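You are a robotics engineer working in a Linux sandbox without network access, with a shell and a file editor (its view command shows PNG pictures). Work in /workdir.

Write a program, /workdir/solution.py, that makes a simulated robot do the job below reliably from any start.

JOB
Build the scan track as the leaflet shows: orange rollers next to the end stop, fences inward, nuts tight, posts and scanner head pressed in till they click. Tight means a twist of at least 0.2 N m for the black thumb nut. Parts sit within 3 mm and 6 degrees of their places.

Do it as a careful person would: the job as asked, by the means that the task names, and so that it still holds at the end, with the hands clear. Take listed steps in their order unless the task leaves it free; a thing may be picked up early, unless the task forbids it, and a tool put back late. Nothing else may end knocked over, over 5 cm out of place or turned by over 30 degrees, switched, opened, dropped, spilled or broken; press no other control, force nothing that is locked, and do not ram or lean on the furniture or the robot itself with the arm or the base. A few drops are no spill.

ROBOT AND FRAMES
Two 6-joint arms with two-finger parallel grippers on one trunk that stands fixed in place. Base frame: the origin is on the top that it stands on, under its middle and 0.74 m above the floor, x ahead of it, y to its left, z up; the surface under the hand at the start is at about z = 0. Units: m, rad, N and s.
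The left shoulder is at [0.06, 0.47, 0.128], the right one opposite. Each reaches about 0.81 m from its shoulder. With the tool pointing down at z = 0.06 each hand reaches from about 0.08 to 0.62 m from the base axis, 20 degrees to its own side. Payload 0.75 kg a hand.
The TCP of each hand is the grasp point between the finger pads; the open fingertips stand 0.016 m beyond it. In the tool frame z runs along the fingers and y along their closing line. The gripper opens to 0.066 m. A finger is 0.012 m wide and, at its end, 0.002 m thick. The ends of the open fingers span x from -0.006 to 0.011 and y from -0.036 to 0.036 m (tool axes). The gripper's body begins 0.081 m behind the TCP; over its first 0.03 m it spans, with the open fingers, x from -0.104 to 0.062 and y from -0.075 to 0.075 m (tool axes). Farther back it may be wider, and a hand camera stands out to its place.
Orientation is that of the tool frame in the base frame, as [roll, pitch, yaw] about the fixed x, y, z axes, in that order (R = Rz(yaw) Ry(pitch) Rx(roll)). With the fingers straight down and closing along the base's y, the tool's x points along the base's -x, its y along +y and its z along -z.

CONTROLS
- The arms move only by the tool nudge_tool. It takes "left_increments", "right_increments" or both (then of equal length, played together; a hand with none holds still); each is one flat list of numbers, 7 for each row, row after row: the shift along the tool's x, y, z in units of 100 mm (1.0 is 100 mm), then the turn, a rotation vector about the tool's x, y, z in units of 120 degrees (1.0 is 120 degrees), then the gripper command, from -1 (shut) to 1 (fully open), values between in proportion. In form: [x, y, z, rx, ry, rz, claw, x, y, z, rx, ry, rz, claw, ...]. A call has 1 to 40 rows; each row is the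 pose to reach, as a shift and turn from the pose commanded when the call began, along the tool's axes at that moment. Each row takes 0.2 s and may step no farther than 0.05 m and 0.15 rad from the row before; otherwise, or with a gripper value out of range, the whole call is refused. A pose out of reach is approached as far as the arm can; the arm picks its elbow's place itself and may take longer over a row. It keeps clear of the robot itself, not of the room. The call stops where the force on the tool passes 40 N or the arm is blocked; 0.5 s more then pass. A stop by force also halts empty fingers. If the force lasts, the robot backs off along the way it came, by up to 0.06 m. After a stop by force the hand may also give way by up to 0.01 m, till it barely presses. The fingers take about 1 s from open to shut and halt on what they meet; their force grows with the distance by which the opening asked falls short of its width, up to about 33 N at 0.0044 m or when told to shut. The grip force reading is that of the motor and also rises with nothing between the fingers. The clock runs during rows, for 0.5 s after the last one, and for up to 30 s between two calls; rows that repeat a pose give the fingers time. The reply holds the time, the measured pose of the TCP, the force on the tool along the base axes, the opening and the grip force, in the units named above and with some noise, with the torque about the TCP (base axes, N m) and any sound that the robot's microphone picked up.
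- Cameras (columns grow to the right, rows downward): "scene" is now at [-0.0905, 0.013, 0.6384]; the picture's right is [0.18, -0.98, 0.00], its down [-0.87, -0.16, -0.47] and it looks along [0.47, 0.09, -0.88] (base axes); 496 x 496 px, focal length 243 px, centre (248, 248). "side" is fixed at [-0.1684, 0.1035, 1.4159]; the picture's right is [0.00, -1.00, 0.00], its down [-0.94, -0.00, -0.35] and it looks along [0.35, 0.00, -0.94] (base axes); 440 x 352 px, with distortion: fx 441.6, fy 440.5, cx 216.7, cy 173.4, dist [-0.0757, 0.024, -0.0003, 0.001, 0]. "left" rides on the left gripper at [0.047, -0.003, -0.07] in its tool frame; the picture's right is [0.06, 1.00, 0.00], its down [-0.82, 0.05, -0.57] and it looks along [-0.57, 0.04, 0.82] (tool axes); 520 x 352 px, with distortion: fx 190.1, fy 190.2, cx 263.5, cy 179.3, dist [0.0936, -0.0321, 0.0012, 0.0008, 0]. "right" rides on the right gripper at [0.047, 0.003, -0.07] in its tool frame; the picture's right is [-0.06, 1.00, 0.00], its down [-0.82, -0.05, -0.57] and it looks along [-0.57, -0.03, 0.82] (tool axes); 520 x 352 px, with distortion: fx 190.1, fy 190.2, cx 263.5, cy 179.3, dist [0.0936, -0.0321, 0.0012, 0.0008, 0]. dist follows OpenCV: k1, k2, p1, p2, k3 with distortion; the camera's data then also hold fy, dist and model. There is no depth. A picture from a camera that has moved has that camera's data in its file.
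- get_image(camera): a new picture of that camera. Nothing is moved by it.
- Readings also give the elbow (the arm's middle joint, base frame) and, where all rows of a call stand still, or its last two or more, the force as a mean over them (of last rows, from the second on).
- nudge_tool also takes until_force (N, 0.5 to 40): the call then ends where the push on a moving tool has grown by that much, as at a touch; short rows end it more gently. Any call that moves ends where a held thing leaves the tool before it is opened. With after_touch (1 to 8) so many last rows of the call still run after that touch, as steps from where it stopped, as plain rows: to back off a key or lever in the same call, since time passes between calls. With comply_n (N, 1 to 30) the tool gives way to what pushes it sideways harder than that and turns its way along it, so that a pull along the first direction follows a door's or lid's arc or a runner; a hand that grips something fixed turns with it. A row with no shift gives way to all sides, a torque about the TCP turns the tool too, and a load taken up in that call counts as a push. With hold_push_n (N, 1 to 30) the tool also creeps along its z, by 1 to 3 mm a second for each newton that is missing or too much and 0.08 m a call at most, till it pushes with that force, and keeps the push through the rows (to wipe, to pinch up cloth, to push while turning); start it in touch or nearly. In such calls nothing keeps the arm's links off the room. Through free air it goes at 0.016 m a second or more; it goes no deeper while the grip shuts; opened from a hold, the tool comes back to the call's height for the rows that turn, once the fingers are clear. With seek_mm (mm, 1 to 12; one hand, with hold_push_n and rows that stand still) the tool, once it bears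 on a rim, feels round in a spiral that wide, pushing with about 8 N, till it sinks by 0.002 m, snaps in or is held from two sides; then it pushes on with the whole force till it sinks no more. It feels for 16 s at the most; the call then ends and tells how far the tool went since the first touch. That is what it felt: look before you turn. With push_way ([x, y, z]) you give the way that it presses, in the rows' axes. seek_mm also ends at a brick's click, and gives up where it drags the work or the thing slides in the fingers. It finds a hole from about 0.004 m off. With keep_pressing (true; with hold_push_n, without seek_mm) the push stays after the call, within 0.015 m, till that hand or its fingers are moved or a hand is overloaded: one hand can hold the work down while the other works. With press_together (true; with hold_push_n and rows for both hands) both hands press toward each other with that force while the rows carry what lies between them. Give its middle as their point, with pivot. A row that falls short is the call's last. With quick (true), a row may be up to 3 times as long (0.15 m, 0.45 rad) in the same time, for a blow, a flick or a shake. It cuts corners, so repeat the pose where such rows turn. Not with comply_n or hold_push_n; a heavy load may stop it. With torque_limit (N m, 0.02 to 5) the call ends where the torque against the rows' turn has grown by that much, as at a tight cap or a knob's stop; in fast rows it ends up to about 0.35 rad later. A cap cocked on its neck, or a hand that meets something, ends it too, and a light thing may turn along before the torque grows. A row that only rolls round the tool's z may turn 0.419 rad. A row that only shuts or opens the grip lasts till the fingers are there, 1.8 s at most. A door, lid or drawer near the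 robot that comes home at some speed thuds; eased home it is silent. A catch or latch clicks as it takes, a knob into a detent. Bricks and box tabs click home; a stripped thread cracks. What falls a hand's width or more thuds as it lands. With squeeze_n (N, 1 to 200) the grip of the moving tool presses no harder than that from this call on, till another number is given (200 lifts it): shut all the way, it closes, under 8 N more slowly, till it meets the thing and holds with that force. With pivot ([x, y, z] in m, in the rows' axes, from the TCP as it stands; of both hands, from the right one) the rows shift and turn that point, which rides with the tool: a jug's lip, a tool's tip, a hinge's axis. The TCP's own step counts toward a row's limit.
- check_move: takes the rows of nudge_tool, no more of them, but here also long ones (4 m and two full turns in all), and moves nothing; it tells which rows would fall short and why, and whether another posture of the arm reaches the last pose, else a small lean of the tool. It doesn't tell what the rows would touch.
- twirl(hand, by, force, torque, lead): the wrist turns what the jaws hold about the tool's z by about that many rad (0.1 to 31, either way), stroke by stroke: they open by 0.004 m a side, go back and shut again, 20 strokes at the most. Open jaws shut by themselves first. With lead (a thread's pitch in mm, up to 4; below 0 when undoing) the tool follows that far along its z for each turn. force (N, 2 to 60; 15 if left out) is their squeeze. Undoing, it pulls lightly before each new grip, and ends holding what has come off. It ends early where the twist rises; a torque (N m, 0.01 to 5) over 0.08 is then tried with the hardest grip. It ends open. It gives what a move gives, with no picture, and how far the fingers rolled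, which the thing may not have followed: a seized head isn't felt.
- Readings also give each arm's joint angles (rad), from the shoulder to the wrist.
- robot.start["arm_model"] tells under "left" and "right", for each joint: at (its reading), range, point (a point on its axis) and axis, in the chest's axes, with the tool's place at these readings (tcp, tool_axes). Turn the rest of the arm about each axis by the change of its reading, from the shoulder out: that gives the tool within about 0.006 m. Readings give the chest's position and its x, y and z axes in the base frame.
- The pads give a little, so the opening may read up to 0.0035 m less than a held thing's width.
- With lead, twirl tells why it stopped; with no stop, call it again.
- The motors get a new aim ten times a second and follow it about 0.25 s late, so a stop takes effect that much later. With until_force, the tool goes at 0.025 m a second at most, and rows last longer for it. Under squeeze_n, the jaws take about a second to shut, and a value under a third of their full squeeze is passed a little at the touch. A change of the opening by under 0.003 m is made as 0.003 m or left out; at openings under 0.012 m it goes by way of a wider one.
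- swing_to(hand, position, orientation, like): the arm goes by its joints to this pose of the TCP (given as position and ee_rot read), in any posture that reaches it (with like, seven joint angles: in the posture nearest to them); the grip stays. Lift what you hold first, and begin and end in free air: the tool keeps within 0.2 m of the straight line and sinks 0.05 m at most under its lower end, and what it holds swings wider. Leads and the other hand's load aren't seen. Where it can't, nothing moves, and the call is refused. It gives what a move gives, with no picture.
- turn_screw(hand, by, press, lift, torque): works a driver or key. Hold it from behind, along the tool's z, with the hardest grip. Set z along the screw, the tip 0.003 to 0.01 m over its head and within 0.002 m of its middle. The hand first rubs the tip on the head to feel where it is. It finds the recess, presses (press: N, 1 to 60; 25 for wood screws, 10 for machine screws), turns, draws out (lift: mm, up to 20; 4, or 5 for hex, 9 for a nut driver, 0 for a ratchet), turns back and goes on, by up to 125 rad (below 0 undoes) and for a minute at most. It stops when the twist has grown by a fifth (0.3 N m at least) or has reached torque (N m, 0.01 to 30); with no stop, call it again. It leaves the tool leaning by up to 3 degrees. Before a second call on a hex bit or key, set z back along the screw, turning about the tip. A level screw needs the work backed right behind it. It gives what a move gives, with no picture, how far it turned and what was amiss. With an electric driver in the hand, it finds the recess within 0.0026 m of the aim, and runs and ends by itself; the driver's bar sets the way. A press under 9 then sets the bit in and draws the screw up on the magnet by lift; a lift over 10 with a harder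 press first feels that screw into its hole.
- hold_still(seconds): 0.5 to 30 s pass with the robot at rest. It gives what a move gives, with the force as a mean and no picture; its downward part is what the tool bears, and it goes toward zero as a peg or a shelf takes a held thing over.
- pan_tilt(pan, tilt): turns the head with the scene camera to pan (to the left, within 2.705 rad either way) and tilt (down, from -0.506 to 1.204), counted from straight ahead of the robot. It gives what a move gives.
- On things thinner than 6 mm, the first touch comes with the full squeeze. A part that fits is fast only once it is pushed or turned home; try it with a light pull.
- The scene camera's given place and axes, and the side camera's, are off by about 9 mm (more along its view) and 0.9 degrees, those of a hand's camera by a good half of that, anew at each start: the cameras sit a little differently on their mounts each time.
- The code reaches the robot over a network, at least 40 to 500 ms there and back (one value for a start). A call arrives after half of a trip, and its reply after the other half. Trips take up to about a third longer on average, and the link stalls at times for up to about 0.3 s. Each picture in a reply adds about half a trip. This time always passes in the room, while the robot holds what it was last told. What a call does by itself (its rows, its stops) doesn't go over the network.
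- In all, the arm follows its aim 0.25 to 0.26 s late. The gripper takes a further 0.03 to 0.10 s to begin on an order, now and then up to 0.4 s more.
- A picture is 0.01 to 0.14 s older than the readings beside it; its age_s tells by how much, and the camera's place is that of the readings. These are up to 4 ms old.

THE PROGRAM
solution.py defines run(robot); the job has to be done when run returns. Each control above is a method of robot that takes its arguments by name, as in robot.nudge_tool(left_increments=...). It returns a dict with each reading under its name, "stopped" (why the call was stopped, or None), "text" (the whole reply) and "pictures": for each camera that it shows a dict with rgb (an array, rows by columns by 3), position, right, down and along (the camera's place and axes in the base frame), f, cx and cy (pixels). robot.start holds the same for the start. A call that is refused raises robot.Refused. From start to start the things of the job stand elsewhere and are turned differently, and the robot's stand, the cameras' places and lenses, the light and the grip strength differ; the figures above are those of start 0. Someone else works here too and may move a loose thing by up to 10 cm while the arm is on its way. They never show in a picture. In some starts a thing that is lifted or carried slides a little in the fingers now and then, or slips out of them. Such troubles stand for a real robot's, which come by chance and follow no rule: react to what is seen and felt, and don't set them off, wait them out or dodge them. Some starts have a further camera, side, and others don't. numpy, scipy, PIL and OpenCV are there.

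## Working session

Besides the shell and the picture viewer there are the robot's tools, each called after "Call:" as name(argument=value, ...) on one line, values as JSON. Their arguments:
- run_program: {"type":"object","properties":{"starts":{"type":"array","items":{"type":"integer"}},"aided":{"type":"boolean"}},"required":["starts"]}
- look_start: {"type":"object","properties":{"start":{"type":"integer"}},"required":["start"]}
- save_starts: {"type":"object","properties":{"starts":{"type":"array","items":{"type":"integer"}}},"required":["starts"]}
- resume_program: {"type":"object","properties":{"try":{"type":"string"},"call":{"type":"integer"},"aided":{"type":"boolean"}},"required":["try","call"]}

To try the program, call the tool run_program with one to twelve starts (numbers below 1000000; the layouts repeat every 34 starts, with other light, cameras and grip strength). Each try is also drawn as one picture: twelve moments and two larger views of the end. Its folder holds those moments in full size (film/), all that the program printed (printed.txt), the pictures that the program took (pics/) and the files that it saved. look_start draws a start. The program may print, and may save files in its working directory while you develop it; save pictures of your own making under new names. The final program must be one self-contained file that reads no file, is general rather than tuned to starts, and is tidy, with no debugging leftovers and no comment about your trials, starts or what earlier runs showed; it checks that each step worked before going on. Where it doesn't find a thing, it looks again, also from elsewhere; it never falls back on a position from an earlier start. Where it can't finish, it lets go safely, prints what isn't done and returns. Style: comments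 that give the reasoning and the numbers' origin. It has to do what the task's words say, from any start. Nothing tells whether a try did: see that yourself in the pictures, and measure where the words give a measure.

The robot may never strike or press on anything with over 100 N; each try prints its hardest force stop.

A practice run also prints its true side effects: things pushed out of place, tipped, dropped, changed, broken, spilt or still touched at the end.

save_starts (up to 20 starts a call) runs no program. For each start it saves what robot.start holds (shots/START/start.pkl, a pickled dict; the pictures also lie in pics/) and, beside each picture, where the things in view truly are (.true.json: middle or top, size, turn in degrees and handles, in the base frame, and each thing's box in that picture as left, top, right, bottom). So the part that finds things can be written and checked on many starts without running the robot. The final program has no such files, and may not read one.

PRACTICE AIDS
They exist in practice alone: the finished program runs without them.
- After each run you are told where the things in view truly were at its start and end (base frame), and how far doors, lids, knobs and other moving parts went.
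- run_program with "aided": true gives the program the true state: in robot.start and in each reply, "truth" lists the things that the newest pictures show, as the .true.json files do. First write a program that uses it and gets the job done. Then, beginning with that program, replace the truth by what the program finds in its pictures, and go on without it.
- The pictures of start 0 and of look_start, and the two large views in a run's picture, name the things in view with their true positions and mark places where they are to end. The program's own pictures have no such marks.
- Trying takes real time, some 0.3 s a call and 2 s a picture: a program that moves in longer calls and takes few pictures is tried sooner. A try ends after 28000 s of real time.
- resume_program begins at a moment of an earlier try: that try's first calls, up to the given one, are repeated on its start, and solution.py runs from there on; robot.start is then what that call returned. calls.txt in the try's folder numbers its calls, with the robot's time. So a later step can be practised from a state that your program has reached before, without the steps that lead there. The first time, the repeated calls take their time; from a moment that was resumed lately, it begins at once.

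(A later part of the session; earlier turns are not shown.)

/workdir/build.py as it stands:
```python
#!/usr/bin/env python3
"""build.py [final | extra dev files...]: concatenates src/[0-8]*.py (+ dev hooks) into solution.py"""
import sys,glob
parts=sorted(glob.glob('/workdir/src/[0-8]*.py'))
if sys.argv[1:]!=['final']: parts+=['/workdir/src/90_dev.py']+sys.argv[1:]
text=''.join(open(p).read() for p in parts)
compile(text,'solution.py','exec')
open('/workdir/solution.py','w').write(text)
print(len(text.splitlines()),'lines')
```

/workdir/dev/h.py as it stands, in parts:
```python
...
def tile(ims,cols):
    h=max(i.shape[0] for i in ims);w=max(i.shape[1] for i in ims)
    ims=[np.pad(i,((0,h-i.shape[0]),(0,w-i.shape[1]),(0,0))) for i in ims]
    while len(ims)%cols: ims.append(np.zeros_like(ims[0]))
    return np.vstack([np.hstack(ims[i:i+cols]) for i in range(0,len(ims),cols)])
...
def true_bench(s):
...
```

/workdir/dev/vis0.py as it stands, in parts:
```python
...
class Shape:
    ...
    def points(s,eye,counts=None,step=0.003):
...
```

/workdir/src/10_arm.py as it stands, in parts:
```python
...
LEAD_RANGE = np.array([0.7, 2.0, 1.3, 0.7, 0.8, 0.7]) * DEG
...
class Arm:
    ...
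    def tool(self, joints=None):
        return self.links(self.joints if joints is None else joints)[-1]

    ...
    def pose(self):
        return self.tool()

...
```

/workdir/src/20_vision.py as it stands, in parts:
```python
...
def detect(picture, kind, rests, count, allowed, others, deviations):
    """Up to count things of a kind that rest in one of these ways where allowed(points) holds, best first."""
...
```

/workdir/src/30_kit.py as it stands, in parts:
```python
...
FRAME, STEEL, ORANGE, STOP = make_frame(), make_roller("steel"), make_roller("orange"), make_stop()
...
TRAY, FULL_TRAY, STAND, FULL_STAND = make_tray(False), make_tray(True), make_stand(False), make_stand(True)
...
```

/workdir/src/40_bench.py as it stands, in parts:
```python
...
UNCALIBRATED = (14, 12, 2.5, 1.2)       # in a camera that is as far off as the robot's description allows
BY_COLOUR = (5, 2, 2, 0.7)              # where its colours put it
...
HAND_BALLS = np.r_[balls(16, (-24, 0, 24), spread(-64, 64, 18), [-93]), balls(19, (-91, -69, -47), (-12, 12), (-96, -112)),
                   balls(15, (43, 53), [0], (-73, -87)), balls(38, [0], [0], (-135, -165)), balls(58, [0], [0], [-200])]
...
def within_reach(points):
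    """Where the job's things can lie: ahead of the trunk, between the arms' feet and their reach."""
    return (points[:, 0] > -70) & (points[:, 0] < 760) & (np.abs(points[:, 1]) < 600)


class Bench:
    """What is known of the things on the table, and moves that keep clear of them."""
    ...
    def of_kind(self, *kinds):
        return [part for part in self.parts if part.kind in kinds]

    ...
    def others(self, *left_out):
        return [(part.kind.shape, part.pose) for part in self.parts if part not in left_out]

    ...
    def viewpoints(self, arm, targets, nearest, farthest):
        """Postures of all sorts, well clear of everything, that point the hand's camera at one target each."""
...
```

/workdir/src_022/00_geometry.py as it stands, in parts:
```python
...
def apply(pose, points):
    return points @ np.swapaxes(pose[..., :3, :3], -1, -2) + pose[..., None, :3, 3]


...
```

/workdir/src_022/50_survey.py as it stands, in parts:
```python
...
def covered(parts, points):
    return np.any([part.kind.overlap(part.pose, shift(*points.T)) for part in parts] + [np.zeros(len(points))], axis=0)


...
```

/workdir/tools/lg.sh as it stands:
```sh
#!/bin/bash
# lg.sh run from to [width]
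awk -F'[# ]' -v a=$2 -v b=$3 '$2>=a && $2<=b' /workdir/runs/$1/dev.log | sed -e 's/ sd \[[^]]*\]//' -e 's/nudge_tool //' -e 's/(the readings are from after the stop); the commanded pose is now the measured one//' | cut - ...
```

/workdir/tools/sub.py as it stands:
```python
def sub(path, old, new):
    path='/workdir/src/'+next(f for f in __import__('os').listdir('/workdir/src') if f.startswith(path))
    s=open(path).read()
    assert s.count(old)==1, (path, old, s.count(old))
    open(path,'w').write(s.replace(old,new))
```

```bash
cd /workdir && PYTHONPATH=tools:$PYTHONPATH python3 - <<'EOF'
from sub import sub
sub('40','''    def lose(self, part):
''','''    def over_work(self, points):
        """Whether points lie over the area that this job's things take up. Beyond it are the wall and others' work."""
        places = np.array([part.pose[:2, 3] for part in self.parts + self.lost])
        return (points[..., :2] < places.max(0) + [110, 160]).all(-1) & (points[..., Y] > places[:, Y].min() - 160)

    def lose(self, part):
''')
sub('40','''        joints = joints[allowed & (arm.tool(joints)[:, 2, 3] > 150) & (cameras[:, 2, 2] < -0.7)][:200]
''','''        tools = arm.tool(joints)
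        allowed &= (tools[:, Z, 3] > 150) & (cameras[:, Z, Z] < -0.7) & self.over_work(apply(tools, HAND_BALLS[:, :3])).all(1)
        joints = joints[allowed][:200]
''')
sub('50','''    return detect(picture, kind, kind.rests, count, lambda points: within_reach(points) & ~covered(flat, points),
                  bench.others(), UNCALIBRATED if kind is FRAME else BY_COLOUR)
''','''    area = bench.over_work if part.origin else within_reach
    return detect(picture, kind, kind.rests, count, lambda points: area(points) & ~covered(flat, points),
                  bench.others(), UNCALIBRATED if kind is FRAME else BY_COLOUR)
''')
EOF
cat > dev/t_views.py <<'EOF'
from h import *
for s in range(34):
    b=true_bench(s); fr=b.of_kind(FRAME)[0]; out=[]
    for free in (1,0):
        ow=Bench.over_work
        if free: Bench.over_work=lambda s,p:np.ones(p.shape[:-1],bool)
        t=apply(fr.pose,np.random.default_rng(1).uniform(-1,1,(1500,3))*[110,50,0])
        out.append([len(b.viewpoints(a,t,230,400)) for a in b.arms]+[len(b.viewpoints(a,np.tile(k.pose[:3,3],(800,1)),230,330)) for k,a in((b.of_kind(STAND)[0],b.arms[1]),(b.of_kind(STOP)[0],b.arms[1]),(b.of_kind(TRAY)[0],b.arms[0]))])
        Bench.over_work=ow
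    print(s,*out,end='\n' if s%2 else '    ')
EOF
python3 dev/t_views.py
```

```text
0 [189, 77, 60, 35, 198] [183, 56, 56, 24, 198]    1 [179, 45, 53, 23, 200] [192, 32, 49, 9, 200]
2 [196, 195, 66, 100, 200] [197, 194, 53, 88, 199]    3 [191, 179, 62, 75, 197] [196, 184, 51, 65, 195]
4 [200, 194, 62, 58, 200] [199, 195, 50, 41, 200]    5 [198, 193, 59, 105, 200] [200, 191, 49, 65, 200]
6 [197, 189, 59, 45, 200] [198, 192, 50, 40, 200]    7 [197, 193, 62, 78, 200] [199, 191, 51, 51, 200]
8 [161, 171, 63, 78, 200] [163, 169, 49, 66, 200]    9 [166, 167, 65, 55, 194] [166, 167, 52, 46, 193]
10 [197, 135, 57, 65, 191] [195, 127, 48, 55, 184]    11 [194, 179, 61, 70, 193] [196, 179, 48, 61, 188]
12 [162, 165, 64, 83, 194] [161, 157, 52, 65, 192]    13 [161, 132, 61, 60, 193] [161, 147, 50, 60, 188]
14 [196, 194, 66, 56, 200] [199, 194, 52, 43, 198]    15 [189, 182, 68, 62, 200] [187, 186, 55, 61, 200]
16 [200, 98, 59, 48, 198] [200, 70, 54, 43, 198]    17 [164, 153, 59, 61, 200] [160, 148, 49, 44, 200]
18 [190, 192, 67, 82, 200] [191, 190, 53, 61, 200]    19 [176, 49, 60, 39, 192] [191, 32, 58, 39, 185]
20 [199, 194, 62, 52, 200] [200, 196, 49, 48, 200]    21 [190, 186, 67, 75, 200] [193, 188, 53, 74, 200]
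22 [197, 192, 62, 56, 200] [199, 191, 51, 43, 200]    23 [156, 166, 66, 52, 200] [158, 171, 51, 51, 200]
24 [200, 110, 59, 20, 198] [200, 86, 56, 17, 198]    25 [197, 155, 57, 79, 191] [195, 141, 50, 64, 184]
26 [196, 193, 59, 35, 200] [199, 191, 49, 31, 199]    27 [198, 195, 66, 74, 200] [199, 193, 51, 51, 200]
28 [185, 188, 68, 71, 200] [185, 188, 52, 53, 200]    29 [190, 168, 61, 90, 193] [192, 178, 47, 72, 188]
30 [197, 189, 58, 49, 200] [200, 190, 50, 38, 200]    31 [198, 192, 59, 66, 200] [200, 195, 51, 51, 200]
32 [196, 195, 66, 56, 200] [199, 193, 51, 55, 200]    33 [197, 186, 59, 52, 198] [198, 173, 53, 31, 199]
```

```bash
cd /workdir && PYTHONPATH=tools:$PYTHONPATH python3 - <<'EOF'
from sub import sub
sub('50','''    area = bench.over_work if part.origin else within_reach
    return detect(picture, kind, kind.rests, count, lambda points: area(points) & ~covered(flat, points),
                  bench.others(), UNCALIBRATED if kind is FRAME else BY_COLOUR)
''','''
    def allowed(points):
        return within_reach(points) & ~covered(flat, points) & (bench.over_work(points) | (not part.origin))

    return detect(picture, kind, kind.rests, count, allowed, bench.others(), UNCALIBRATED if kind is FRAME else BY_COLOUR)
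''')
sub('50','uniform(-1, 1, (1500, 3))','uniform(-1, 1, (3000, 3))')
EOF
python3 build.py && rm -rf src_024 && cp -r src src_024
df -h /workdir | tail -1; du -sh runs | tail -1
```

```text
2165 lines
/dev/vda        252G  8.6G   73G  11% /
6.9G	runs
```

Call:
run_program(starts=[110,126,134,109,138,135,137,155,136,152,128,132])

```text
start 110: the program ran to its end; ended at 3252 s after 1205 calls; force stops 0; side effects: none; picture: runs/024_start110/film.png
truly, at the start (base frame, m): track frame middle [0.233, -0.047, 0.03], turned -94.0 degrees; steel roller middle [0.178, 0.24, 0.024], turned -180.0 degrees; steel roller middle [0.268, 0.24, 0.024], turned 0.0 degrees; steel roller middle [0.316, 0.24, 0.024], turned -180.0 degrees; steel roller middle [0.406, 0.24, 0.024], turned 0.0 degrees; steel roller middle [0.454, 0.24, 0.024], turned -180.0 degrees; brake roller middle [0.222, 0.24, 0.024], turned 0.0 degrees; brake roller middle [0.36, 0.24, 0.024], turned 0.0 degrees; end stop middle [0.498, -0.404, 0.033], turned 64.0 degrees; guide rail middle [0.406, -0.061, 0.015], turned -93.0 degrees; guide rail middle [0.462, -0.03, 0.015], turned -91.0 degrees; arch beam middle [0.343, -0.537, 0.008], turned -177.0 degrees; black thumb nut middle [0.024, -0.299, 0.007], turned 82.0 degrees; black thumb nut middle [0.135, -0.293, 0.007], turned -162.0 degrees; black thumb nut middle [0.213, -0.3, 0.007], turned -171.0 degrees; black thumb nut middle [0.305, -0.349, 0.007], turned 102.0 degrees
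truly, at the end (base frame, m): track frame middle [0.232, -0.047, 0.03], turned -94.0 degrees; steel roller middle [0.237, 0.016, 0.038], turned -94.0 degrees; steel roller middle [0.231, -0.08, 0.038], turned 86.0 degrees; steel roller middle [0.233, -0.031, 0.038], turned -94.0 degrees; steel roller middle [0.24, 0.064, 0.038], turned 86.0 degrees; steel roller middle [0.244, 0.112, 0.038], turned -94.0 degrees; brake roller middle [0.226, -0.128, 0.038], turned 86.0 degrees; brake roller middle [0.223, -0.176, 0.038], turned -94.0 degrees; end stop middle [0.22, -0.215, 0.04], turned 86.0 degrees; guide rail middle [0.159, -0.026, 0.06], turned -94.0 degrees; guide rail middle [0.31, -0.036, 0.06], turned 86.0 degrees; arch beam middle [0.343, -0.537, 0.008], turned -177.0 degrees; black thumb nut middle [0.3, -0.157, 0.058], turned 173.0 degrees; black thumb nut middle [0.215, 0.102, 0.014], turned -147.0 degrees; black thumb nut middle [0.167, 0.094, 0.058], turned -127.0 degrees; black thumb nut middle [0.318, 0.082, 0.058], turned -149.0 degrees
the rail is not where it was; trying again
the nut has left the fingers; trying again
no hand can reach the nut as needed; trying again
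no hand can reach the nut as needed; trying again
no hand can reach the nut as needed; trying again
the nut was not found; trying again
no hand can reach the nut as needed; trying again
the nut was not found; trying again
stopped: no hand can reach the nut as needed. Not done: nut, post, post, beam, scanner head

start 126: the program ran to its end; ended at 1708 s after 977 calls; force stops 0; side effects: none; picture: runs/024_start126/film.png
truly, at the start (base frame, m): track frame middle [0.349, 0.152, 0.03], turned -93.0 degrees; steel roller middle [0.278, 0.44, 0.024], turned -180.0 degrees; steel roller middle [0.368, 0.44, 0.024], turned 0.0 degrees; steel roller middle [0.416, 0.44, 0.024], turned -180.0 degrees; steel roller middle [0.506, 0.44, 0.024], turned 0.0 degrees; steel roller middle [0.554, 0.44, 0.024], turned -180.0 degrees; brake roller middle [0.322, 0.44, 0.024], turned 0.0 degrees; brake roller middle [0.46, 0.44, 0.024], turned 0.0 degrees; end stop middle [0.629, -0.15, 0.033], turned -119.0 degrees; guide rail middle [0.526, 0.184, 0.015], turned -90.0 degrees; guide rail middle [0.566, 0.155, 0.015], turned -90.0 degrees; arch beam middle [0.537, -0.344, 0.008], turned 8.0 degrees; black thumb nut middle [0.182, -0.094, 0.007], turned 164.0 degrees; black thumb nut middle [0.124, -0.204, 0.007], turned 16.0 degrees; black thumb nut middle [0.303, -0.087, 0.007], turned 90.0 degrees; black thumb nut middle [0.326, -0.17, 0.007], turned -101.0 degrees
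truly, at the end (base frame, m): track frame middle [0.346, 0.152, 0.03], turned -92.0 degrees; steel roller middle [0.35, 0.31, 0.038], turned -92.0 degrees; steel roller middle [0.347, 0.166, 0.038], turned 88.0 degrees; steel roller middle [0.344, 0.119, 0.038], turned -92.0 degrees; steel roller middle [0.349, 0.214, 0.038], turned 88.0 degrees; steel roller middle [0.35, 0.263, 0.038], turned -92.0 degrees; brake roller middle [0.343, 0.071, 0.038], turned 88.0 degrees; brake roller middle [0.341, 0.022, 0.038], turned 88.0 degrees; end stop middle [0.34, -0.017, 0.04], turned -92.0 degrees; guide rail middle [0.27, 0.169, 0.06], turned -92.0 degrees; guide rail middle [0.422, 0.165, 0.06], turned 88.0 degrees; arch beam middle [0.346, 0.166, 0.155], turned 178.0 degrees; black thumb nut middle [0.426, 0.284, 0.058], turned -80.0 degrees; black thumb nut middle [0.275, 0.289, 0.058], turned -99.0 degrees; black thumb nut middle [0.266, 0.049, 0.058], turned -42.0 degrees; black thumb nut middle [0.418, 0.044, 0.058], turned 67.0 degrees
the nut has left the fingers; trying again
the scan track is built

start 134: the program ran to its end; ended at 1809 s after 929 calls; force stops 0; side effects: none; picture: runs/024_start134/film.png
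truly, at the start (base frame, m): track frame middle [0.35, -0.06, 0.03], turned -90.0 degrees; steel roller middle [0.278, 0.24, 0.024], turned 180.0 degrees; steel roller middle [0.368, 0.24, 0.024], turned 0.0 degrees; steel roller middle [0.416, 0.24, 0.024], turned 180.0 degrees; steel roller middle [0.506, 0.24, 0.024], turned 0.0 degrees; steel roller middle [0.554, 0.24, 0.024], turned 180.0 degrees; brake roller middle [0.322, 0.24, 0.024], turned 0.0 degrees; brake roller middle [0.46, 0.24, 0.024], turned 0.0 degrees; end stop middle [0.682, -0.402, 0.033], turned -29.0 degrees; guide rail middle [0.51, -0.083, 0.015], turned -91.0 degrees; guide rail middle [0.559, -0.024, 0.015], turned -90.0 degrees; arch beam middle [0.399, -0.384, 0.008], turned -86.0 degrees; black thumb nut middle [0.179, -0.181, 0.007], turned -78.0 degrees; black thumb nut middle [0.243, -0.29, 0.007], turned 9.0 degrees; black thumb nut middle [0.298, -0.344, 0.007], turned 110.0 degrees; black thumb nut middle [0.192, -0.361, 0.007], turned -57.0 degrees
truly, at the end (base frame, m): track frame middle [0.35, -0.06, 0.03], turned -90.0 degrees; steel roller middle [0.351, -0.094, 0.038], turned -90.0 degrees; steel roller middle [0.35, 0.05, 0.038], turned 90.0 degrees; steel roller middle [0.351, 0.003, 0.038], turned -90.0 degrees; steel roller middle [0.352, -0.046, 0.038], turned 90.0 degrees; steel roller middle [0.35, 0.099, 0.038], turned 90.0 degrees; brake roller middle [0.349, -0.141, 0.038], turned -90.0 degrees; brake roller middle [0.351, -0.19, 0.038], turned -90.0 degrees; end stop middle [0.352, -0.229, 0.04], turned -90.0 degrees; guide rail middle [0.274, -0.046, 0.06], turned -90.0 degrees; guide rail middle [0.427, -0.045, 0.06], turned 90.0 degrees; arch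 beam middle [0.35, -0.046, 0.155], turned 0.0 degrees; black thumb nut middle [0.426, 0.075, 0.058], turned -6.0 degrees; black thumb nut middle [0.427, -0.165, 0.057], turned -142.0 degrees; black thumb nut middle [0.274, 0.074, 0.058], turned 162.0 degrees; black thumb nut middle [0.275, -0.166, 0.058], turned 99.0 degrees
the steel roller is not where it was; trying again
the scan track is built

start 109: the program ran to its end; ended at 2032 s after 1126 calls; force stops 3, the hardest at 43 N; side effects: none; picture: runs/024_start109/film.png
truly, at the start (base frame, m): track frame middle [0.333, 0.012, 0.03], turned -92.0 degrees; steel roller middle [0.278, 0.29, 0.024], turned -180.0 degrees; steel roller middle [0.368, 0.29, 0.024], turned 0.0 degrees; steel roller middle [0.416, 0.29, 0.024], turned -180.0 degrees; steel roller middle [0.506, 0.29, 0.024], turned 0.0 degrees; steel roller middle [0.554, 0.29, 0.024], turned -180.0 degrees; brake roller middle [0.322, 0.29, 0.024], turned 0.0 degrees; brake roller middle [0.46, 0.29, 0.024], turned 0.0 degrees; end stop middle [0.594, -0.39, 0.033], turned 17.0 degrees; guide rail middle [0.499, 0.015, 0.015], turned -94.0 degrees; guide rail middle [0.552, -0.001, 0.015], turned -90.0 degrees; arch beam middle [0.403, -0.39, 0.008], turned -96.0 degrees; black thumb nut middle [0.109, -0.146, 0.007], turned 18.0 degrees; black thumb nut middle [0.112, -0.323, 0.007], turned -17.0 degrees; black thumb nut middle [0.343, -0.219, 0.007], turned -132.0 degrees; black thumb nut middle [0.21, -0.257, 0.007], turned -153.0 degrees
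truly, at the end (base frame, m): track frame middle [0.333, 0.011, 0.03], turned -92.0 degrees; steel roller middle [0.333, 0.026, 0.038], turned -92.0 degrees; steel roller middle [0.336, 0.074, 0.038], turned 88.0 degrees; steel roller middle [0.337, 0.122, 0.038], turned -92.0 degrees; steel roller middle [0.338, 0.17, 0.038], turned 88.0 degrees; steel roller middle [0.331, -0.022, 0.038], turned -92.0 degrees; brake roller middle [0.332, -0.07, 0.038], turned 88.0 degrees; brake roller middle [0.33, -0.118, 0.038], turned -92.0 degrees; end stop middle [0.329, -0.157, 0.04], turned 88.0 degrees; guide rail middle [0.258, 0.028, 0.06], turned -92.0 degrees; guide rail middle [0.409, 0.023, 0.06], turned 88.0 degrees; arch beam middle [0.335, 0.026, 0.155], turned -2.0 degrees; black thumb nut middle [0.413, 0.144, 0.058], turned 0.0 degrees; black thumb nut middle [0.406, -0.096, 0.058], turned 98.0 degrees; black thumb nut middle [0.254, -0.091, 0.058], turned 35.0 degrees; black thumb nut middle [0.261, 0.148, 0.058], turned 91.0 degrees
the scanner head did not click; trying again
the scanner head did not click; trying again
the scanner head did not click; trying again
the scanner head did not click; trying again
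the scanner head did not click; trying again
the scanner head did not click; trying again
stopped: the scanner head did not click. Not done: scanner head

start 138: the program ran to its end; ended at 2528 s after 1337 calls; force stops 0; side effects: none; picture: runs/024_start138/film.png
truly, at the start (base frame, m): track frame middle [0.331, -0.05, 0.03], turned -98.0 degrees; steel roller middle [0.278, 0.24, 0.024], turned -180.0 degrees; steel roller middle [0.368, 0.24, 0.024], turned 0.0 degrees; steel roller middle [0.416, 0.24, 0.024], turned -180.0 degrees; steel roller middle [0.506, 0.24, 0.024], turned 0.0 degrees; steel roller middle [0.554, 0.24, 0.024], turned -180.0 degrees; brake roller middle [0.322, 0.24, 0.024], turned 0.0 degrees; brake roller middle [0.46, 0.24, 0.024], turned 0.0 degrees; end stop middle [0.615, -0.461, 0.033], turned 4.0 degrees; guide rail middle [0.519, -0.088, 0.015], turned -91.0 degrees; guide rail middle [0.566, -0.045, 0.015], turned -90.0 degrees; arch beam middle [0.413, -0.557, 0.008], turned 173.0 degrees; black thumb nut middle [0.223, -0.307, 0.007], turned 161.0 degrees; black thumb nut middle [0.391, -0.366, 0.007], turned 98.0 degrees; black thumb nut middle [0.32, -0.311, 0.007], turned 74.0 degrees; black thumb nut middle [0.292, -0.388, 0.007], turned 78.0 degrees
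truly, at the end (base frame, m): track frame middle [0.331, -0.05, 0.03], turned -99.0 degrees; steel roller middle [0.341, 0.013, 0.038], turned -99.0 degrees; steel roller middle [0.348, 0.06, 0.038], turned 81.0 degrees; steel roller middle [0.355, 0.108, 0.038], turned -99.0 degrees; steel roller middle [0.327, -0.083, 0.038], turned 81.0 degrees; steel roller middle [0.334, -0.035, 0.038], turned -99.0 degrees; brake roller middle [0.313, -0.178, 0.038], turned 81.0 degrees; brake roller middle [0.319, -0.131, 0.038], turned 81.0 degrees; end stop middle [0.307, -0.217, 0.04], turned 81.0 degrees; guide rail middle [0.258, -0.023, 0.06], turned -99.0 degrees; guide rail middle [0.409, -0.046, 0.06], turned 81.0 degrees; arch beam middle [0.536, 0.069, 0.016], turned -122.0 degrees; black thumb nut middle [0.391, -0.165, 0.058], turned -6.0 degrees; black thumb nut middle [0.24, -0.142, 0.058], turned -73.0 degrees; black thumb nut middle [0.276, 0.095, 0.058], turned 167.0 degrees; black thumb nut middle [0.427, 0.072, 0.058], turned -159.0 degrees
the scanner head is not where it was; trying again
no hand can reach the scanner head as needed; trying again
no clear way for the left arm; trying again
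the scanner head is not where it was; trying again
the scanner head is not where it was; trying again
the scanner head was not found; trying again
stopped: the scanner head was not found. Not done: scanner head

start 135: the program ran to its end; ended at 2040 s after 1004 calls; force stops 0; side effects: none; picture: runs/024_start135/film.png
truly, at the start (base frame, m): track frame middle [0.312, 0.104, 0.03], turned -86.0 degrees; steel roller middle [0.278, 0.39, 0.024], turned -180.0 degrees; steel roller middle [0.368, 0.39, 0.024], turned 0.0 degrees; steel roller middle [0.416, 0.39, 0.024], turned -180.0 degrees; steel roller middle [0.506, 0.39, 0.024], turned 0.0 degrees; steel roller middle [0.554, 0.39, 0.024], turned -180.0 degrees; brake roller middle [0.322, 0.39, 0.024], turned 0.0 degrees; brake roller middle [0.46, 0.39, 0.024], turned 0.0 degrees; end stop middle [0.598, -0.253, 0.033], turned 10.0 degrees; guide rail middle [0.496, 0.122, 0.015], turned -83.0 degrees; guide rail middle [0.564, 0.119, 0.015], turned -89.0 degrees; arch beam middle [0.387, -0.227, 0.008], turned -85.0 degrees; black thumb nut middle [0.216, -0.133, 0.007], turned -117.0 degrees; black thumb nut middle [0.142, -0.174, 0.007], turned -73.0 degrees; black thumb nut middle [0.27, -0.156, 0.007], turned 116.0 degrees; black thumb nut middle [0.237, -0.22, 0.007], turned -68.0 degrees
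truly, at the end (base frame, m): track frame middle [0.311, 0.104, 0.03], turned -86.0 degrees; steel roller middle [0.31, 0.12, 0.038], turned 94.0 degrees; steel roller middle [0.305, 0.215, 0.038], turned -86.0 degrees; steel roller middle [0.307, 0.167, 0.038], turned 94.0 degrees; steel roller middle [0.301, 0.262, 0.038], turned -86.0 degrees; steel roller middle [0.314, 0.072, 0.038], turned 94.0 degrees; brake roller middle [0.321, -0.024, 0.038], turned -86.0 degrees; brake roller middle [0.317, 0.024, 0.038], turned -86.0 degrees; end stop middle [0.324, -0.064, 0.04], turned -86.0 degrees; guide rail middle [0.235, 0.113, 0.06], turned -86.0 degrees; guide rail middle [0.387, 0.124, 0.06], turned 94.0 degrees; arch beam middle [0.311, 0.118, 0.155], turned 4.0 degrees; black thumb nut middle [0.395, 0.005, 0.058], turned 110.0 degrees; black thumb nut middle [0.226, 0.234, 0.058], turned 12.0 degrees; black thumb nut middle [0.243, -0.006, 0.058], turned -105.0 degrees; black thumb nut middle [0.378, 0.244, 0.058], turned 10.0 degrees
the nut is not where it was; trying again
the scan track is built

start 137: the program ran to its end; ended at 1857 s after 973 calls; force stops 1, the hardest at 40 N; side effects: none; picture: runs/024_start137/film.png
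truly, at the start (base frame, m): track frame middle [0.227, 0.225, 0.03], turned -10.0 degrees; steel roller middle [0.278, 0.54, 0.024], turned 180.0 degrees; steel roller middle [0.368, 0.54, 0.024], turned 0.0 degrees; steel roller middle [0.416, 0.54, 0.024], turned 180.0 degrees; steel roller middle [0.506, 0.54, 0.024], turned 0.0 degrees; steel roller middle [0.554, 0.54, 0.024], turned 180.0 degrees; brake roller middle [0.322, 0.54, 0.024], turned 0.0 degrees; brake roller middle [0.46, 0.54, 0.024], turned 0.0 degrees; end stop middle [0.643, -0.113, 0.033], turned 63.0 degrees; guide rail middle [0.499, 0.202, 0.015], turned -93.0 degrees; guide rail middle [0.566, 0.255, 0.015], turned -90.0 degrees; arch beam middle [0.384, -0.1, 0.008], turned -90.0 degrees; black thumb nut middle [0.15, 0.007, 0.007], turned 91.0 degrees; black thumb nut middle [0.236, -0.045, 0.007], turned 53.0 degrees; black thumb nut middle [0.244, 0.035, 0.007], turned 98.0 degrees; black thumb nut middle [0.337, 0.025, 0.007], turned 93.0 degrees
truly, at the end (base frame, m): track frame middle [0.227, 0.226, 0.03], turned -10.0 degrees; steel roller middle [0.071, 0.254, 0.038], turned -10.0 degrees; steel roller middle [0.165, 0.236, 0.038], turned 170.0 degrees; steel roller middle [0.213, 0.229, 0.038], turned -10.0 degrees; steel roller middle [0.259, 0.22, 0.038], turned 170.0 degrees; steel roller middle [0.118, 0.246, 0.038], turned -10.0 degrees; brake roller middle [0.355, 0.203, 0.038], turned 170.0 degrees; brake roller middle [0.306, 0.211, 0.038], turned 170.0 degrees; end stop middle [0.393, 0.196, 0.04], turned 170.0 degrees; guide rail middle [0.199, 0.153, 0.06], turned -10.0 degrees; guide rail middle [0.226, 0.303, 0.06], turned 170.0 degrees; arch beam middle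 [0.212, 0.229, 0.155], turned 80.0 degrees; black thumb nut middle [0.081, 0.174, 0.058], turned -63.0 degrees; black thumb nut middle [0.317, 0.133, 0.058], turned -51.0 degrees; black thumb nut middle [0.344, 0.282, 0.058], turned -123.0 degrees; black thumb nut middle [0.107, 0.324, 0.058], turned -178.0 degrees
the scan track is built

start 155: the program ran to its end; ended at 1575 s after 924 calls; force stops 0; side effects: none; picture: runs/024_start155/film.png
truly, at the start (base frame, m): track frame middle [0.197, 0.223, 0.03], turned 13.0 degrees; steel roller middle [0.228, 0.49, 0.024], turned -180.0 degrees; steel roller middle [0.318, 0.49, 0.024], turned 0.0 degrees; steel roller middle [0.366, 0.49, 0.024], turned -180.0 degrees; steel roller middle [0.456, 0.49, 0.024], turned 0.0 degrees; steel roller middle [0.504, 0.49, 0.024], turned -180.0 degrees; brake roller middle [0.272, 0.49, 0.024], turned 0.0 degrees; brake roller middle [0.41, 0.49, 0.024], turned 0.0 degrees; end stop middle [0.56, -0.127, 0.033], turned 31.0 degrees; guide rail middle [0.464, 0.208, 0.015], turned -91.0 degrees; guide rail middle [0.516, 0.205, 0.015], turned -90.0 degrees; arch beam middle [0.36, -0.107, 0.008], turned -94.0 degrees; black thumb nut middle [0.199, -0.055, 0.007], turned 9.0 degrees; black thumb nut middle [0.098, -0.056, 0.007], turned -180.0 degrees; black thumb nut middle [0.293, -0.027, 0.007], turned -31.0 degrees; black thumb nut middle [0.289, -0.175, 0.007], turned -31.0 degrees
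truly, at the end (base frame, m): track frame middle [0.197, 0.225, 0.03], turned 13.0 degrees; steel roller middle [0.228, 0.232, 0.038], turned 13.0 degrees; steel roller middle [0.042, 0.189, 0.038], turned -167.0 degrees; steel roller middle [0.183, 0.221, 0.038], turned 13.0 degrees; steel roller middle [0.089, 0.2, 0.038], turned -167.0 degrees; steel roller middle [0.136, 0.21, 0.038], turned 13.0 degrees; brake roller middle [0.275, 0.243, 0.038], turned -167.0 degrees; brake roller middle [0.323, 0.254, 0.038], turned -167.0 degrees; end stop middle [0.362, 0.261, 0.04], turned -167.0 degrees; guide rail middle [0.166, 0.295, 0.06], turned -167.0 degrees; guide rail middle [0.199, 0.147, 0.06], turned 13.0 degrees; arch beam middle [0.183, 0.221, 0.155], turned 103.0 degrees; black thumb nut middle [0.048, 0.269, 0.058], turned -132.0 degrees; black thumb nut middle [0.082, 0.121, 0.058], turned 22.0 degrees; black thumb nut middle [0.282, 0.322, 0.058], turned 99.0 degrees; black thumb nut middle [0.316, 0.174, 0.058], turned -31.0 degrees
the nut could not be lifted: stopped in row 3 (right hand): the held thing left the tool; the commanded pose is now the measured one; trying again
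the scan track is built

start 136: the program ran to its end; ended at 1610 s after 902 calls; force stops 0; side effects: none; picture: runs/024_start136/film.png
truly, at the start (base frame, m): track frame middle [0.235, 0.196, 0.03], turned -180.0 degrees; steel roller middle [0.278, 0.44, 0.024], turned -180.0 degrees; steel roller middle [0.368, 0.44, 0.024], turned 0.0 degrees; steel roller middle [0.416, 0.44, 0.024], turned -180.0 degrees; steel roller middle [0.506, 0.44, 0.024], turned 0.0 degrees; steel roller middle [0.554, 0.44, 0.024], turned -180.0 degrees; brake roller middle [0.322, 0.44, 0.024], turned 0.0 degrees; brake roller middle [0.46, 0.44, 0.024], turned 0.0 degrees; end stop middle [0.573, -0.184, 0.033], turned -1.0 degrees; guide rail middle [0.469, 0.107, 0.015], turned -86.0 degrees; guide rail middle [0.528, 0.113, 0.015], turned -88.0 degrees; arch beam middle [0.406, -0.197, 0.008], turned -84.0 degrees; black thumb nut middle [0.207, -0.054, 0.007], turned -62.0 degrees; black thumb nut middle [0.205, -0.135, 0.007], turned 141.0 degrees; black thumb nut middle [0.348, -0.028, 0.007], turned 139.0 degrees; black thumb nut middle [0.267, -0.176, 0.007], turned 81.0 degrees
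truly, at the end (base frame, m): track frame middle [0.234, 0.196, 0.03], turned 180.0 degrees; steel roller middle [0.202, 0.197, 0.038], turned 0.0 degrees; steel roller middle [0.394, 0.195, 0.038], turned -180.0 degrees; steel roller middle [0.298, 0.194, 0.038], turned 0.0 degrees; steel roller middle [0.346, 0.195, 0.038], turned -180.0 degrees; steel roller middle [0.249, 0.195, 0.038], turned 0.0 degrees; brake roller middle [0.105, 0.195, 0.038], turned 180.0 degrees; brake roller middle [0.153, 0.195, 0.038], turned -180.0 degrees; end stop middle [0.065, 0.197, 0.04], turned 0.0 degrees; guide rail middle [0.249, 0.272, 0.06], turned 180.0 degrees; guide rail middle [0.25, 0.12, 0.06], turned 0.0 degrees; arch beam middle [0.25, 0.197, 0.155], turned 90.0 degrees; black thumb nut middle [0.129, 0.272, 0.058], turned -34.0 degrees; black thumb nut middle [0.129, 0.12, 0.058], turned 141.0 degrees; black thumb nut middle [0.369, 0.272, 0.058], turned 7.0 degrees; black thumb nut middle [0.369, 0.12, 0.058], turned -84.0 degrees
the scan track is built

start 152: the program ran to its end; ended at 1611 s after 953 calls; force stops 0; side effects: none; picture: runs/024_start152/film.png
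truly, at the start (base frame, m): track frame middle [0.36, 0.159, 0.03], turned -89.0 degrees; steel roller middle [0.278, 0.44, 0.024], turned 180.0 degrees; steel roller middle [0.368, 0.44, 0.024], turned 0.0 degrees; steel roller middle [0.416, 0.44, 0.024], turned 180.0 degrees; steel roller middle [0.506, 0.44, 0.024], turned 0.0 degrees; steel roller middle [0.554, 0.44, 0.024], turned 180.0 degrees; brake roller middle [0.322, 0.44, 0.024], turned 0.0 degrees; brake roller middle [0.46, 0.44, 0.024], turned 0.0 degrees; end stop middle [0.541, -0.194, 0.033], turned 16.0 degrees; guide rail middle [0.521, 0.152, 0.015], turned -90.0 degrees; guide rail middle [0.566, 0.155, 0.015], turned -90.0 degrees; arch beam middle [0.404, -0.222, 0.008], turned -91.0 degrees; black thumb nut middle [0.159, -0.003, 0.007], turned 71.0 degrees; black thumb nut middle [0.171, -0.126, 0.007], turned -157.0 degrees; black thumb nut middle [0.251, -0.071, 0.007], turned 53.0 degrees; black thumb nut middle [0.205, -0.2, 0.007], turned -72.0 degrees
truly, at the end (base frame, m): track frame middle [0.36, 0.159, 0.03], turned -89.0 degrees; steel roller middle [0.36, 0.126, 0.038], turned -89.0 degrees; steel roller middle [0.358, 0.318, 0.038], turned 91.0 degrees; steel roller middle [0.359, 0.27, 0.038], turned -89.0 degrees; steel roller middle [0.359, 0.174, 0.038], turned 91.0 degrees; steel roller middle [0.359, 0.222, 0.038], turned -89.0 degrees; brake roller middle [0.36, 0.078, 0.038], turned 91.0 degrees; brake roller middle [0.362, 0.029, 0.038], turned 91.0 degrees; end stop middle [0.361, -0.01, 0.04], turned 91.0 degrees; guide rail middle [0.284, 0.173, 0.06], turned -89.0 degrees; guide rail middle [0.436, 0.174, 0.06], turned 91.0 degrees; arch beam middle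 [0.359, 0.174, 0.155], turned 1.0 degrees; black thumb nut middle [0.434, 0.295, 0.058], turned -137.0 degrees; black thumb nut middle [0.286, 0.053, 0.058], turned 63.0 degrees; black thumb nut middle [0.282, 0.293, 0.058], turned -57.0 degrees; black thumb nut middle [0.438, 0.055, 0.058], turned 168.0 degrees
the scan track is built

start 128: the program ran to its end; ended at 1641 s after 972 calls; force stops 1, the hardest at 40 N; side effects: none; picture: runs/024_start128/film.png
truly, at the start (base frame, m): track frame middle [0.336, 0.048, 0.03], turned -82.0 degrees; steel roller middle [0.278, 0.34, 0.024], turned 180.0 degrees; steel roller middle [0.368, 0.34, 0.024], turned 0.0 degrees; steel roller middle [0.416, 0.34, 0.024], turned 180.0 degrees; steel roller middle [0.506, 0.34, 0.024], turned 0.0 degrees; steel roller middle [0.554, 0.34, 0.024], turned 180.0 degrees; brake roller middle [0.322, 0.34, 0.024], turned 0.0 degrees; brake roller middle [0.46, 0.34, 0.024], turned 0.0 degrees; end stop middle [0.671, -0.246, 0.033], turned -106.0 degrees; guide rail middle [0.523, 0.068, 0.015], turned -90.0 degrees; guide rail middle [0.566, 0.055, 0.015], turned -90.0 degrees; arch beam middle [0.402, -0.362, 0.008], turned -93.0 degrees; black thumb nut middle [0.137, -0.117, 0.007], turned -87.0 degrees; black thumb nut middle [0.194, -0.205, 0.007], turned -103.0 degrees; black thumb nut middle [0.266, -0.197, 0.007], turned 58.0 degrees; black thumb nut middle [0.346, -0.298, 0.007], turned 77.0 degrees
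truly, at the end (base frame, m): track frame middle [0.336, 0.049, 0.03], turned -81.0 degrees; steel roller middle [0.325, 0.11, 0.038], turned -81.0 degrees; steel roller middle [0.319, 0.158, 0.038], turned 99.0 degrees; steel roller middle [0.313, 0.205, 0.038], turned -81.0 degrees; steel roller middle [0.335, 0.063, 0.038], turned -81.0 degrees; steel roller middle [0.341, 0.016, 0.038], turned 99.0 degrees; brake roller middle [0.357, -0.079, 0.038], turned -81.0 degrees; brake roller middle [0.349, -0.032, 0.038], turned -81.0 degrees; end stop middle [0.362, -0.118, 0.04], turned -81.0 degrees; guide rail middle [0.259, 0.051, 0.06], turned -81.0 degrees; guide rail middle [0.41, 0.075, 0.06], turned 99.0 degrees; arch beam middle [0.335, 0.064, 0.155], turned 9.0 degrees; black thumb nut middle [0.277, -0.067, 0.058], turned 106.0 degrees; black thumb nut middle [0.24, 0.17, 0.058], turned -24.0 degrees; black thumb nut middle [0.428, -0.044, 0.058], turned -102.0 degrees; black thumb nut middle [0.391, 0.194, 0.058], turned 126.0 degrees
the scan track is built

start 132: the program ran to its end; ended at 1995 s after 985 calls; force stops 0; side effects: none; picture: runs/024_start132/film.png
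truly, at the start (base frame, m): track frame middle [0.339, 0.049, 0.03], turned -92.0 degrees; steel roller middle [0.278, 0.34, 0.024], turned -180.0 degrees; steel roller middle [0.368, 0.34, 0.024], turned 0.0 degrees; steel roller middle [0.416, 0.34, 0.024], turned -180.0 degrees; steel roller middle [0.506, 0.34, 0.024], turned 0.0 degrees; steel roller middle [0.554, 0.34, 0.024], turned -180.0 degrees; brake roller middle [0.322, 0.34, 0.024], turned 0.0 degrees; brake roller middle [0.46, 0.34, 0.024], turned 0.0 degrees; end stop middle [0.639, -0.268, 0.033], turned 97.0 degrees; guide rail middle [0.522, 0.02, 0.015], turned -91.0 degrees; guide rail middle [0.566, 0.055, 0.015], turned -90.0 degrees; arch beam middle [0.377, -0.29, 0.008], turned -94.0 degrees; black thumb nut middle [0.163, -0.182, 0.007], turned 29.0 degrees; black thumb nut middle [0.197, -0.243, 0.007], turned 120.0 degrees; black thumb nut middle [0.275, -0.219, 0.007], turned -40.0 degrees; black thumb nut middle [0.303, -0.32, 0.007], turned 27.0 degrees
truly, at the end (base frame, m): track frame middle [0.335, 0.049, 0.03], turned -92.0 degrees; steel roller middle [0.332, 0.016, 0.038], turned -92.0 degrees; steel roller middle [0.338, 0.16, 0.038], turned -91.0 degrees; steel roller middle [0.34, 0.208, 0.038], turned 88.0 degrees; steel roller middle [0.337, 0.112, 0.038], turned -92.0 degrees; steel roller middle [0.335, 0.064, 0.038], turned 88.0 degrees; brake roller middle [0.333, -0.032, 0.038], turned -92.0 degrees; brake roller middle [0.33, -0.08, 0.038], turned -92.0 degrees; end stop middle [0.33, -0.119, 0.04], turned -92.0 degrees; guide rail middle [0.259, 0.067, 0.06], turned -92.0 degrees; guide rail middle [0.41, 0.063, 0.06], turned 88.0 degrees; arch beam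 middle [0.334, 0.064, 0.155], turned -2.0 degrees; black thumb nut middle [0.263, 0.187, 0.058], turned -39.0 degrees; black thumb nut middle [0.407, -0.058, 0.058], turned 111.0 degrees; black thumb nut middle [0.255, -0.053, 0.058], turned 101.0 degrees; black thumb nut middle [0.415, 0.182, 0.058], turned 169.0 degrees
the end stop is not where it was; trying again
the nut has left the fingers; trying again
the nut is not where it was; trying again
the scanner head did not click; trying again
the scan track is built
```

```bash
cd /workdir; for s in 110 126 132 155; do n=$(grep -E "TROUBLE the nut (has left|could not)" runs/024_start$s/dev.log | head -1 | cut -d' ' -f1 | tr -d '#'); echo "== $s $n"; tools/lg.sh 024_start$s $((n-32)) $n 150 | grep -v "fit frame\|CHECK\|pick 24\|pick 10" | sed 's/ score.*//' | tail -13 | cut -c1-130; done
```

```text
== 110 503
#479   down -8.0 [ 1.9  -0.13  0.19] [-2.7 -4.8  5.8]
#484   fit nut (401.3 25.9 -1.0|yaw 180.0 tilt 0.0) moved [-1.3 -0.9 -1.0|0.0 0.0 -0.0]
#484 PLAN nut left cost 4.5 final True (401.3 25.9 19.0|yaw 30.0 tilt 180.0) (168.9 95.1 70.5|yaw -139.2 tilt 179.9)
#487   fit nut (400.0 24.3 -1.1|yaw -180.0 tilt 0.1) moved [1.3 1.6 -0.0|-0.0 0.1 0.0]
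#489   fit nut (399.9 24.3 -1.1|yaw -180.0 tilt 0.1) moved [0.1 0.1 -0.0|-0.0 0.1 0.0]
#494   pick 0 [0.95 0.94 1.65] [ 0.1 -0.2  2.1]
#495   closed 24.0 26.4 [1.1 -0.9 1.5|-0.0 -0.0 -0.0] [ 1.91 -2.    3.82]
#496   lifted 24.0 [ 0.5  1.2 -2.1]
#499   fit nut (171.6 97.2 87.4|yaw 41.0 tilt 1.1) moved [2.3 0.6 2.5|0.3 0.2 -0.0]
#500   down 17.5 [-0.87  3.5  17.65] [ 0.6  0.3 -0.2]
#502   down 12.5 [-0.02 -0.1  12.46] [-1.1  2.6  0.2]
#503 STOPPED stopped in row 2 (left hand): the held thing left the tool; the commanded pose is now the measured one
#503 TROUBLE the nut has left the fingers
== 126 467
#448   closed 24.8 33.9 [1.3 0.3 0.1|-0.2 -0.1 -0.1] [-0.14 -1.07  3.84]
#449   lifted 24.8 [-0.2  0.1 -2.3]
#452   fit nut (280.4 286.5 86.4|yaw 86.8 tilt 2.0) moved [0.3 -0.2 1.0|-0.2 1.1 0.0]
#453   down 17.5 [-0.18  0.75 18.95] [0.5 0.1 2. ]
#454   down 12.5 [-0.2   0.02 12.64] [1.1 0.3 1.7]
#455   down 8.5 [ 0.37 -0.59  8.63] [ 0.3 -0.7  0.8]
#456   down 4.5 [ 0.44 -0.62  8.1 ] [-1.9  2.7 12.4]
#458   first turn 5.04 [ 0.7 -0.4  3.3] 0.04
#459   pull 3 7.8 [ 1.8 -1.2 -1.3]
#463   fit nut (280.7 289.4 87.6|yaw 86.8 tilt 1.8) moved [4.2 0.4 0.5|-0.0 0.8 0.0]
#464   down 17.5 [-0.93 -0.17 16.75] [ 0.1 -0.1  0.9]
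#466   down 12.5 [ 0.94  0.16 12.67] [ 0.  -0.2  0.5]
#467 TROUBLE the nut has left the fingers
== 132 381
#363   lifted 24.5 [ 0.1 -0.4 -2.8]
#366   fit nut (417.1 180.1 89.0|yaw 87.4 tilt 1.9) moved [0.7 0.3 1.6|0.0 0.9 0.0]
#367   down 17.5 [ 1.03  1.03 18.32] [0.6 0.5 0.5]
#368   down 12.5 [-0.66  0.48 12.59] [-0.5 -0.3  1.1]
#369   down 8.5 [0.3  0.92 8.35] [ 1.3 -0.5  0.8]
#370   down 4.5 [0.73 0.5  7.05] [-0.4  0.6  7.8]
#371   down 0.5 [1.12 0.06 6.73] [-2.   1.9 13.6]
#373   first turn 4.94 [-1.1 -3.1  2.8] 0.06
#374   pull 3 5.4 [-0.2 -0.2 -2.4]
#378   fit nut (414.4 178.8 87.0|yaw 86.7 tilt 1.9) moved [5.2 0.4 1.1|0.2 0.8 0.0]
#379   down 17.5 [ 1.19  0.4  16.94] [ 0.5 -0.5  1.2]
#380   down 12.5 [ 0.23 -0.17 13.28] [0.4 0.9 1.8]
#381 TROUBLE the nut has left the fingers
== 155 623
#601   regrip [ 0.48 -0.27 -0.03] 23.4 [0.2  3.3  0.27]
#602 STOPPED stopped in row 5 (left hand): the torque grew by the amount asked; the commanded pose is now the measured one
#602   stroke 38.2 False -0.25 23.1 [-0.1 -1.1  0.6]
#604   tighten -2.261 0.32 23.1 0.1
#605   tighten -2.206 0.39 23.1 0.2
#606   tighten -2.166 0.34 23.1 0.2
#610 PLAN nut right cost 14.3 final False (291.5 -173.6 20.2|yaw -173.3 tilt 180.0) (300.0 0.0 20.0|yaw 135.0 tilt 180.0)
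#614   fit nut (291.6 -173.6 -0.2|yaw 6.7 tilt 0.0) moved [0.1 -0.0 -0.5|-0.0 -0.0 -0.0]
#616   fit nut (291.6 -173.9 -0.6|yaw 6.7 tilt 0.1) moved [0.0 -0.3 -0.3|0.0 -0.0 0.0]
#621   pick 0 [ 0.41 -0.2   1.63] [-0.6  0.3  1.2]
#622   closed 24.4 33.4 [-0.0 -0.9 -0.9|-0.2 0.3 0.2] [0.02 0.76 4.28]
#623 STOPPED stopped in row 3 (right hand): the held thing left the tool; the commanded pose is now the measured one
#623 TROUBLE the nut could not be lifted: stopped in row 3 (right hand): the held thing left the tool; the commanded pose is now t
```

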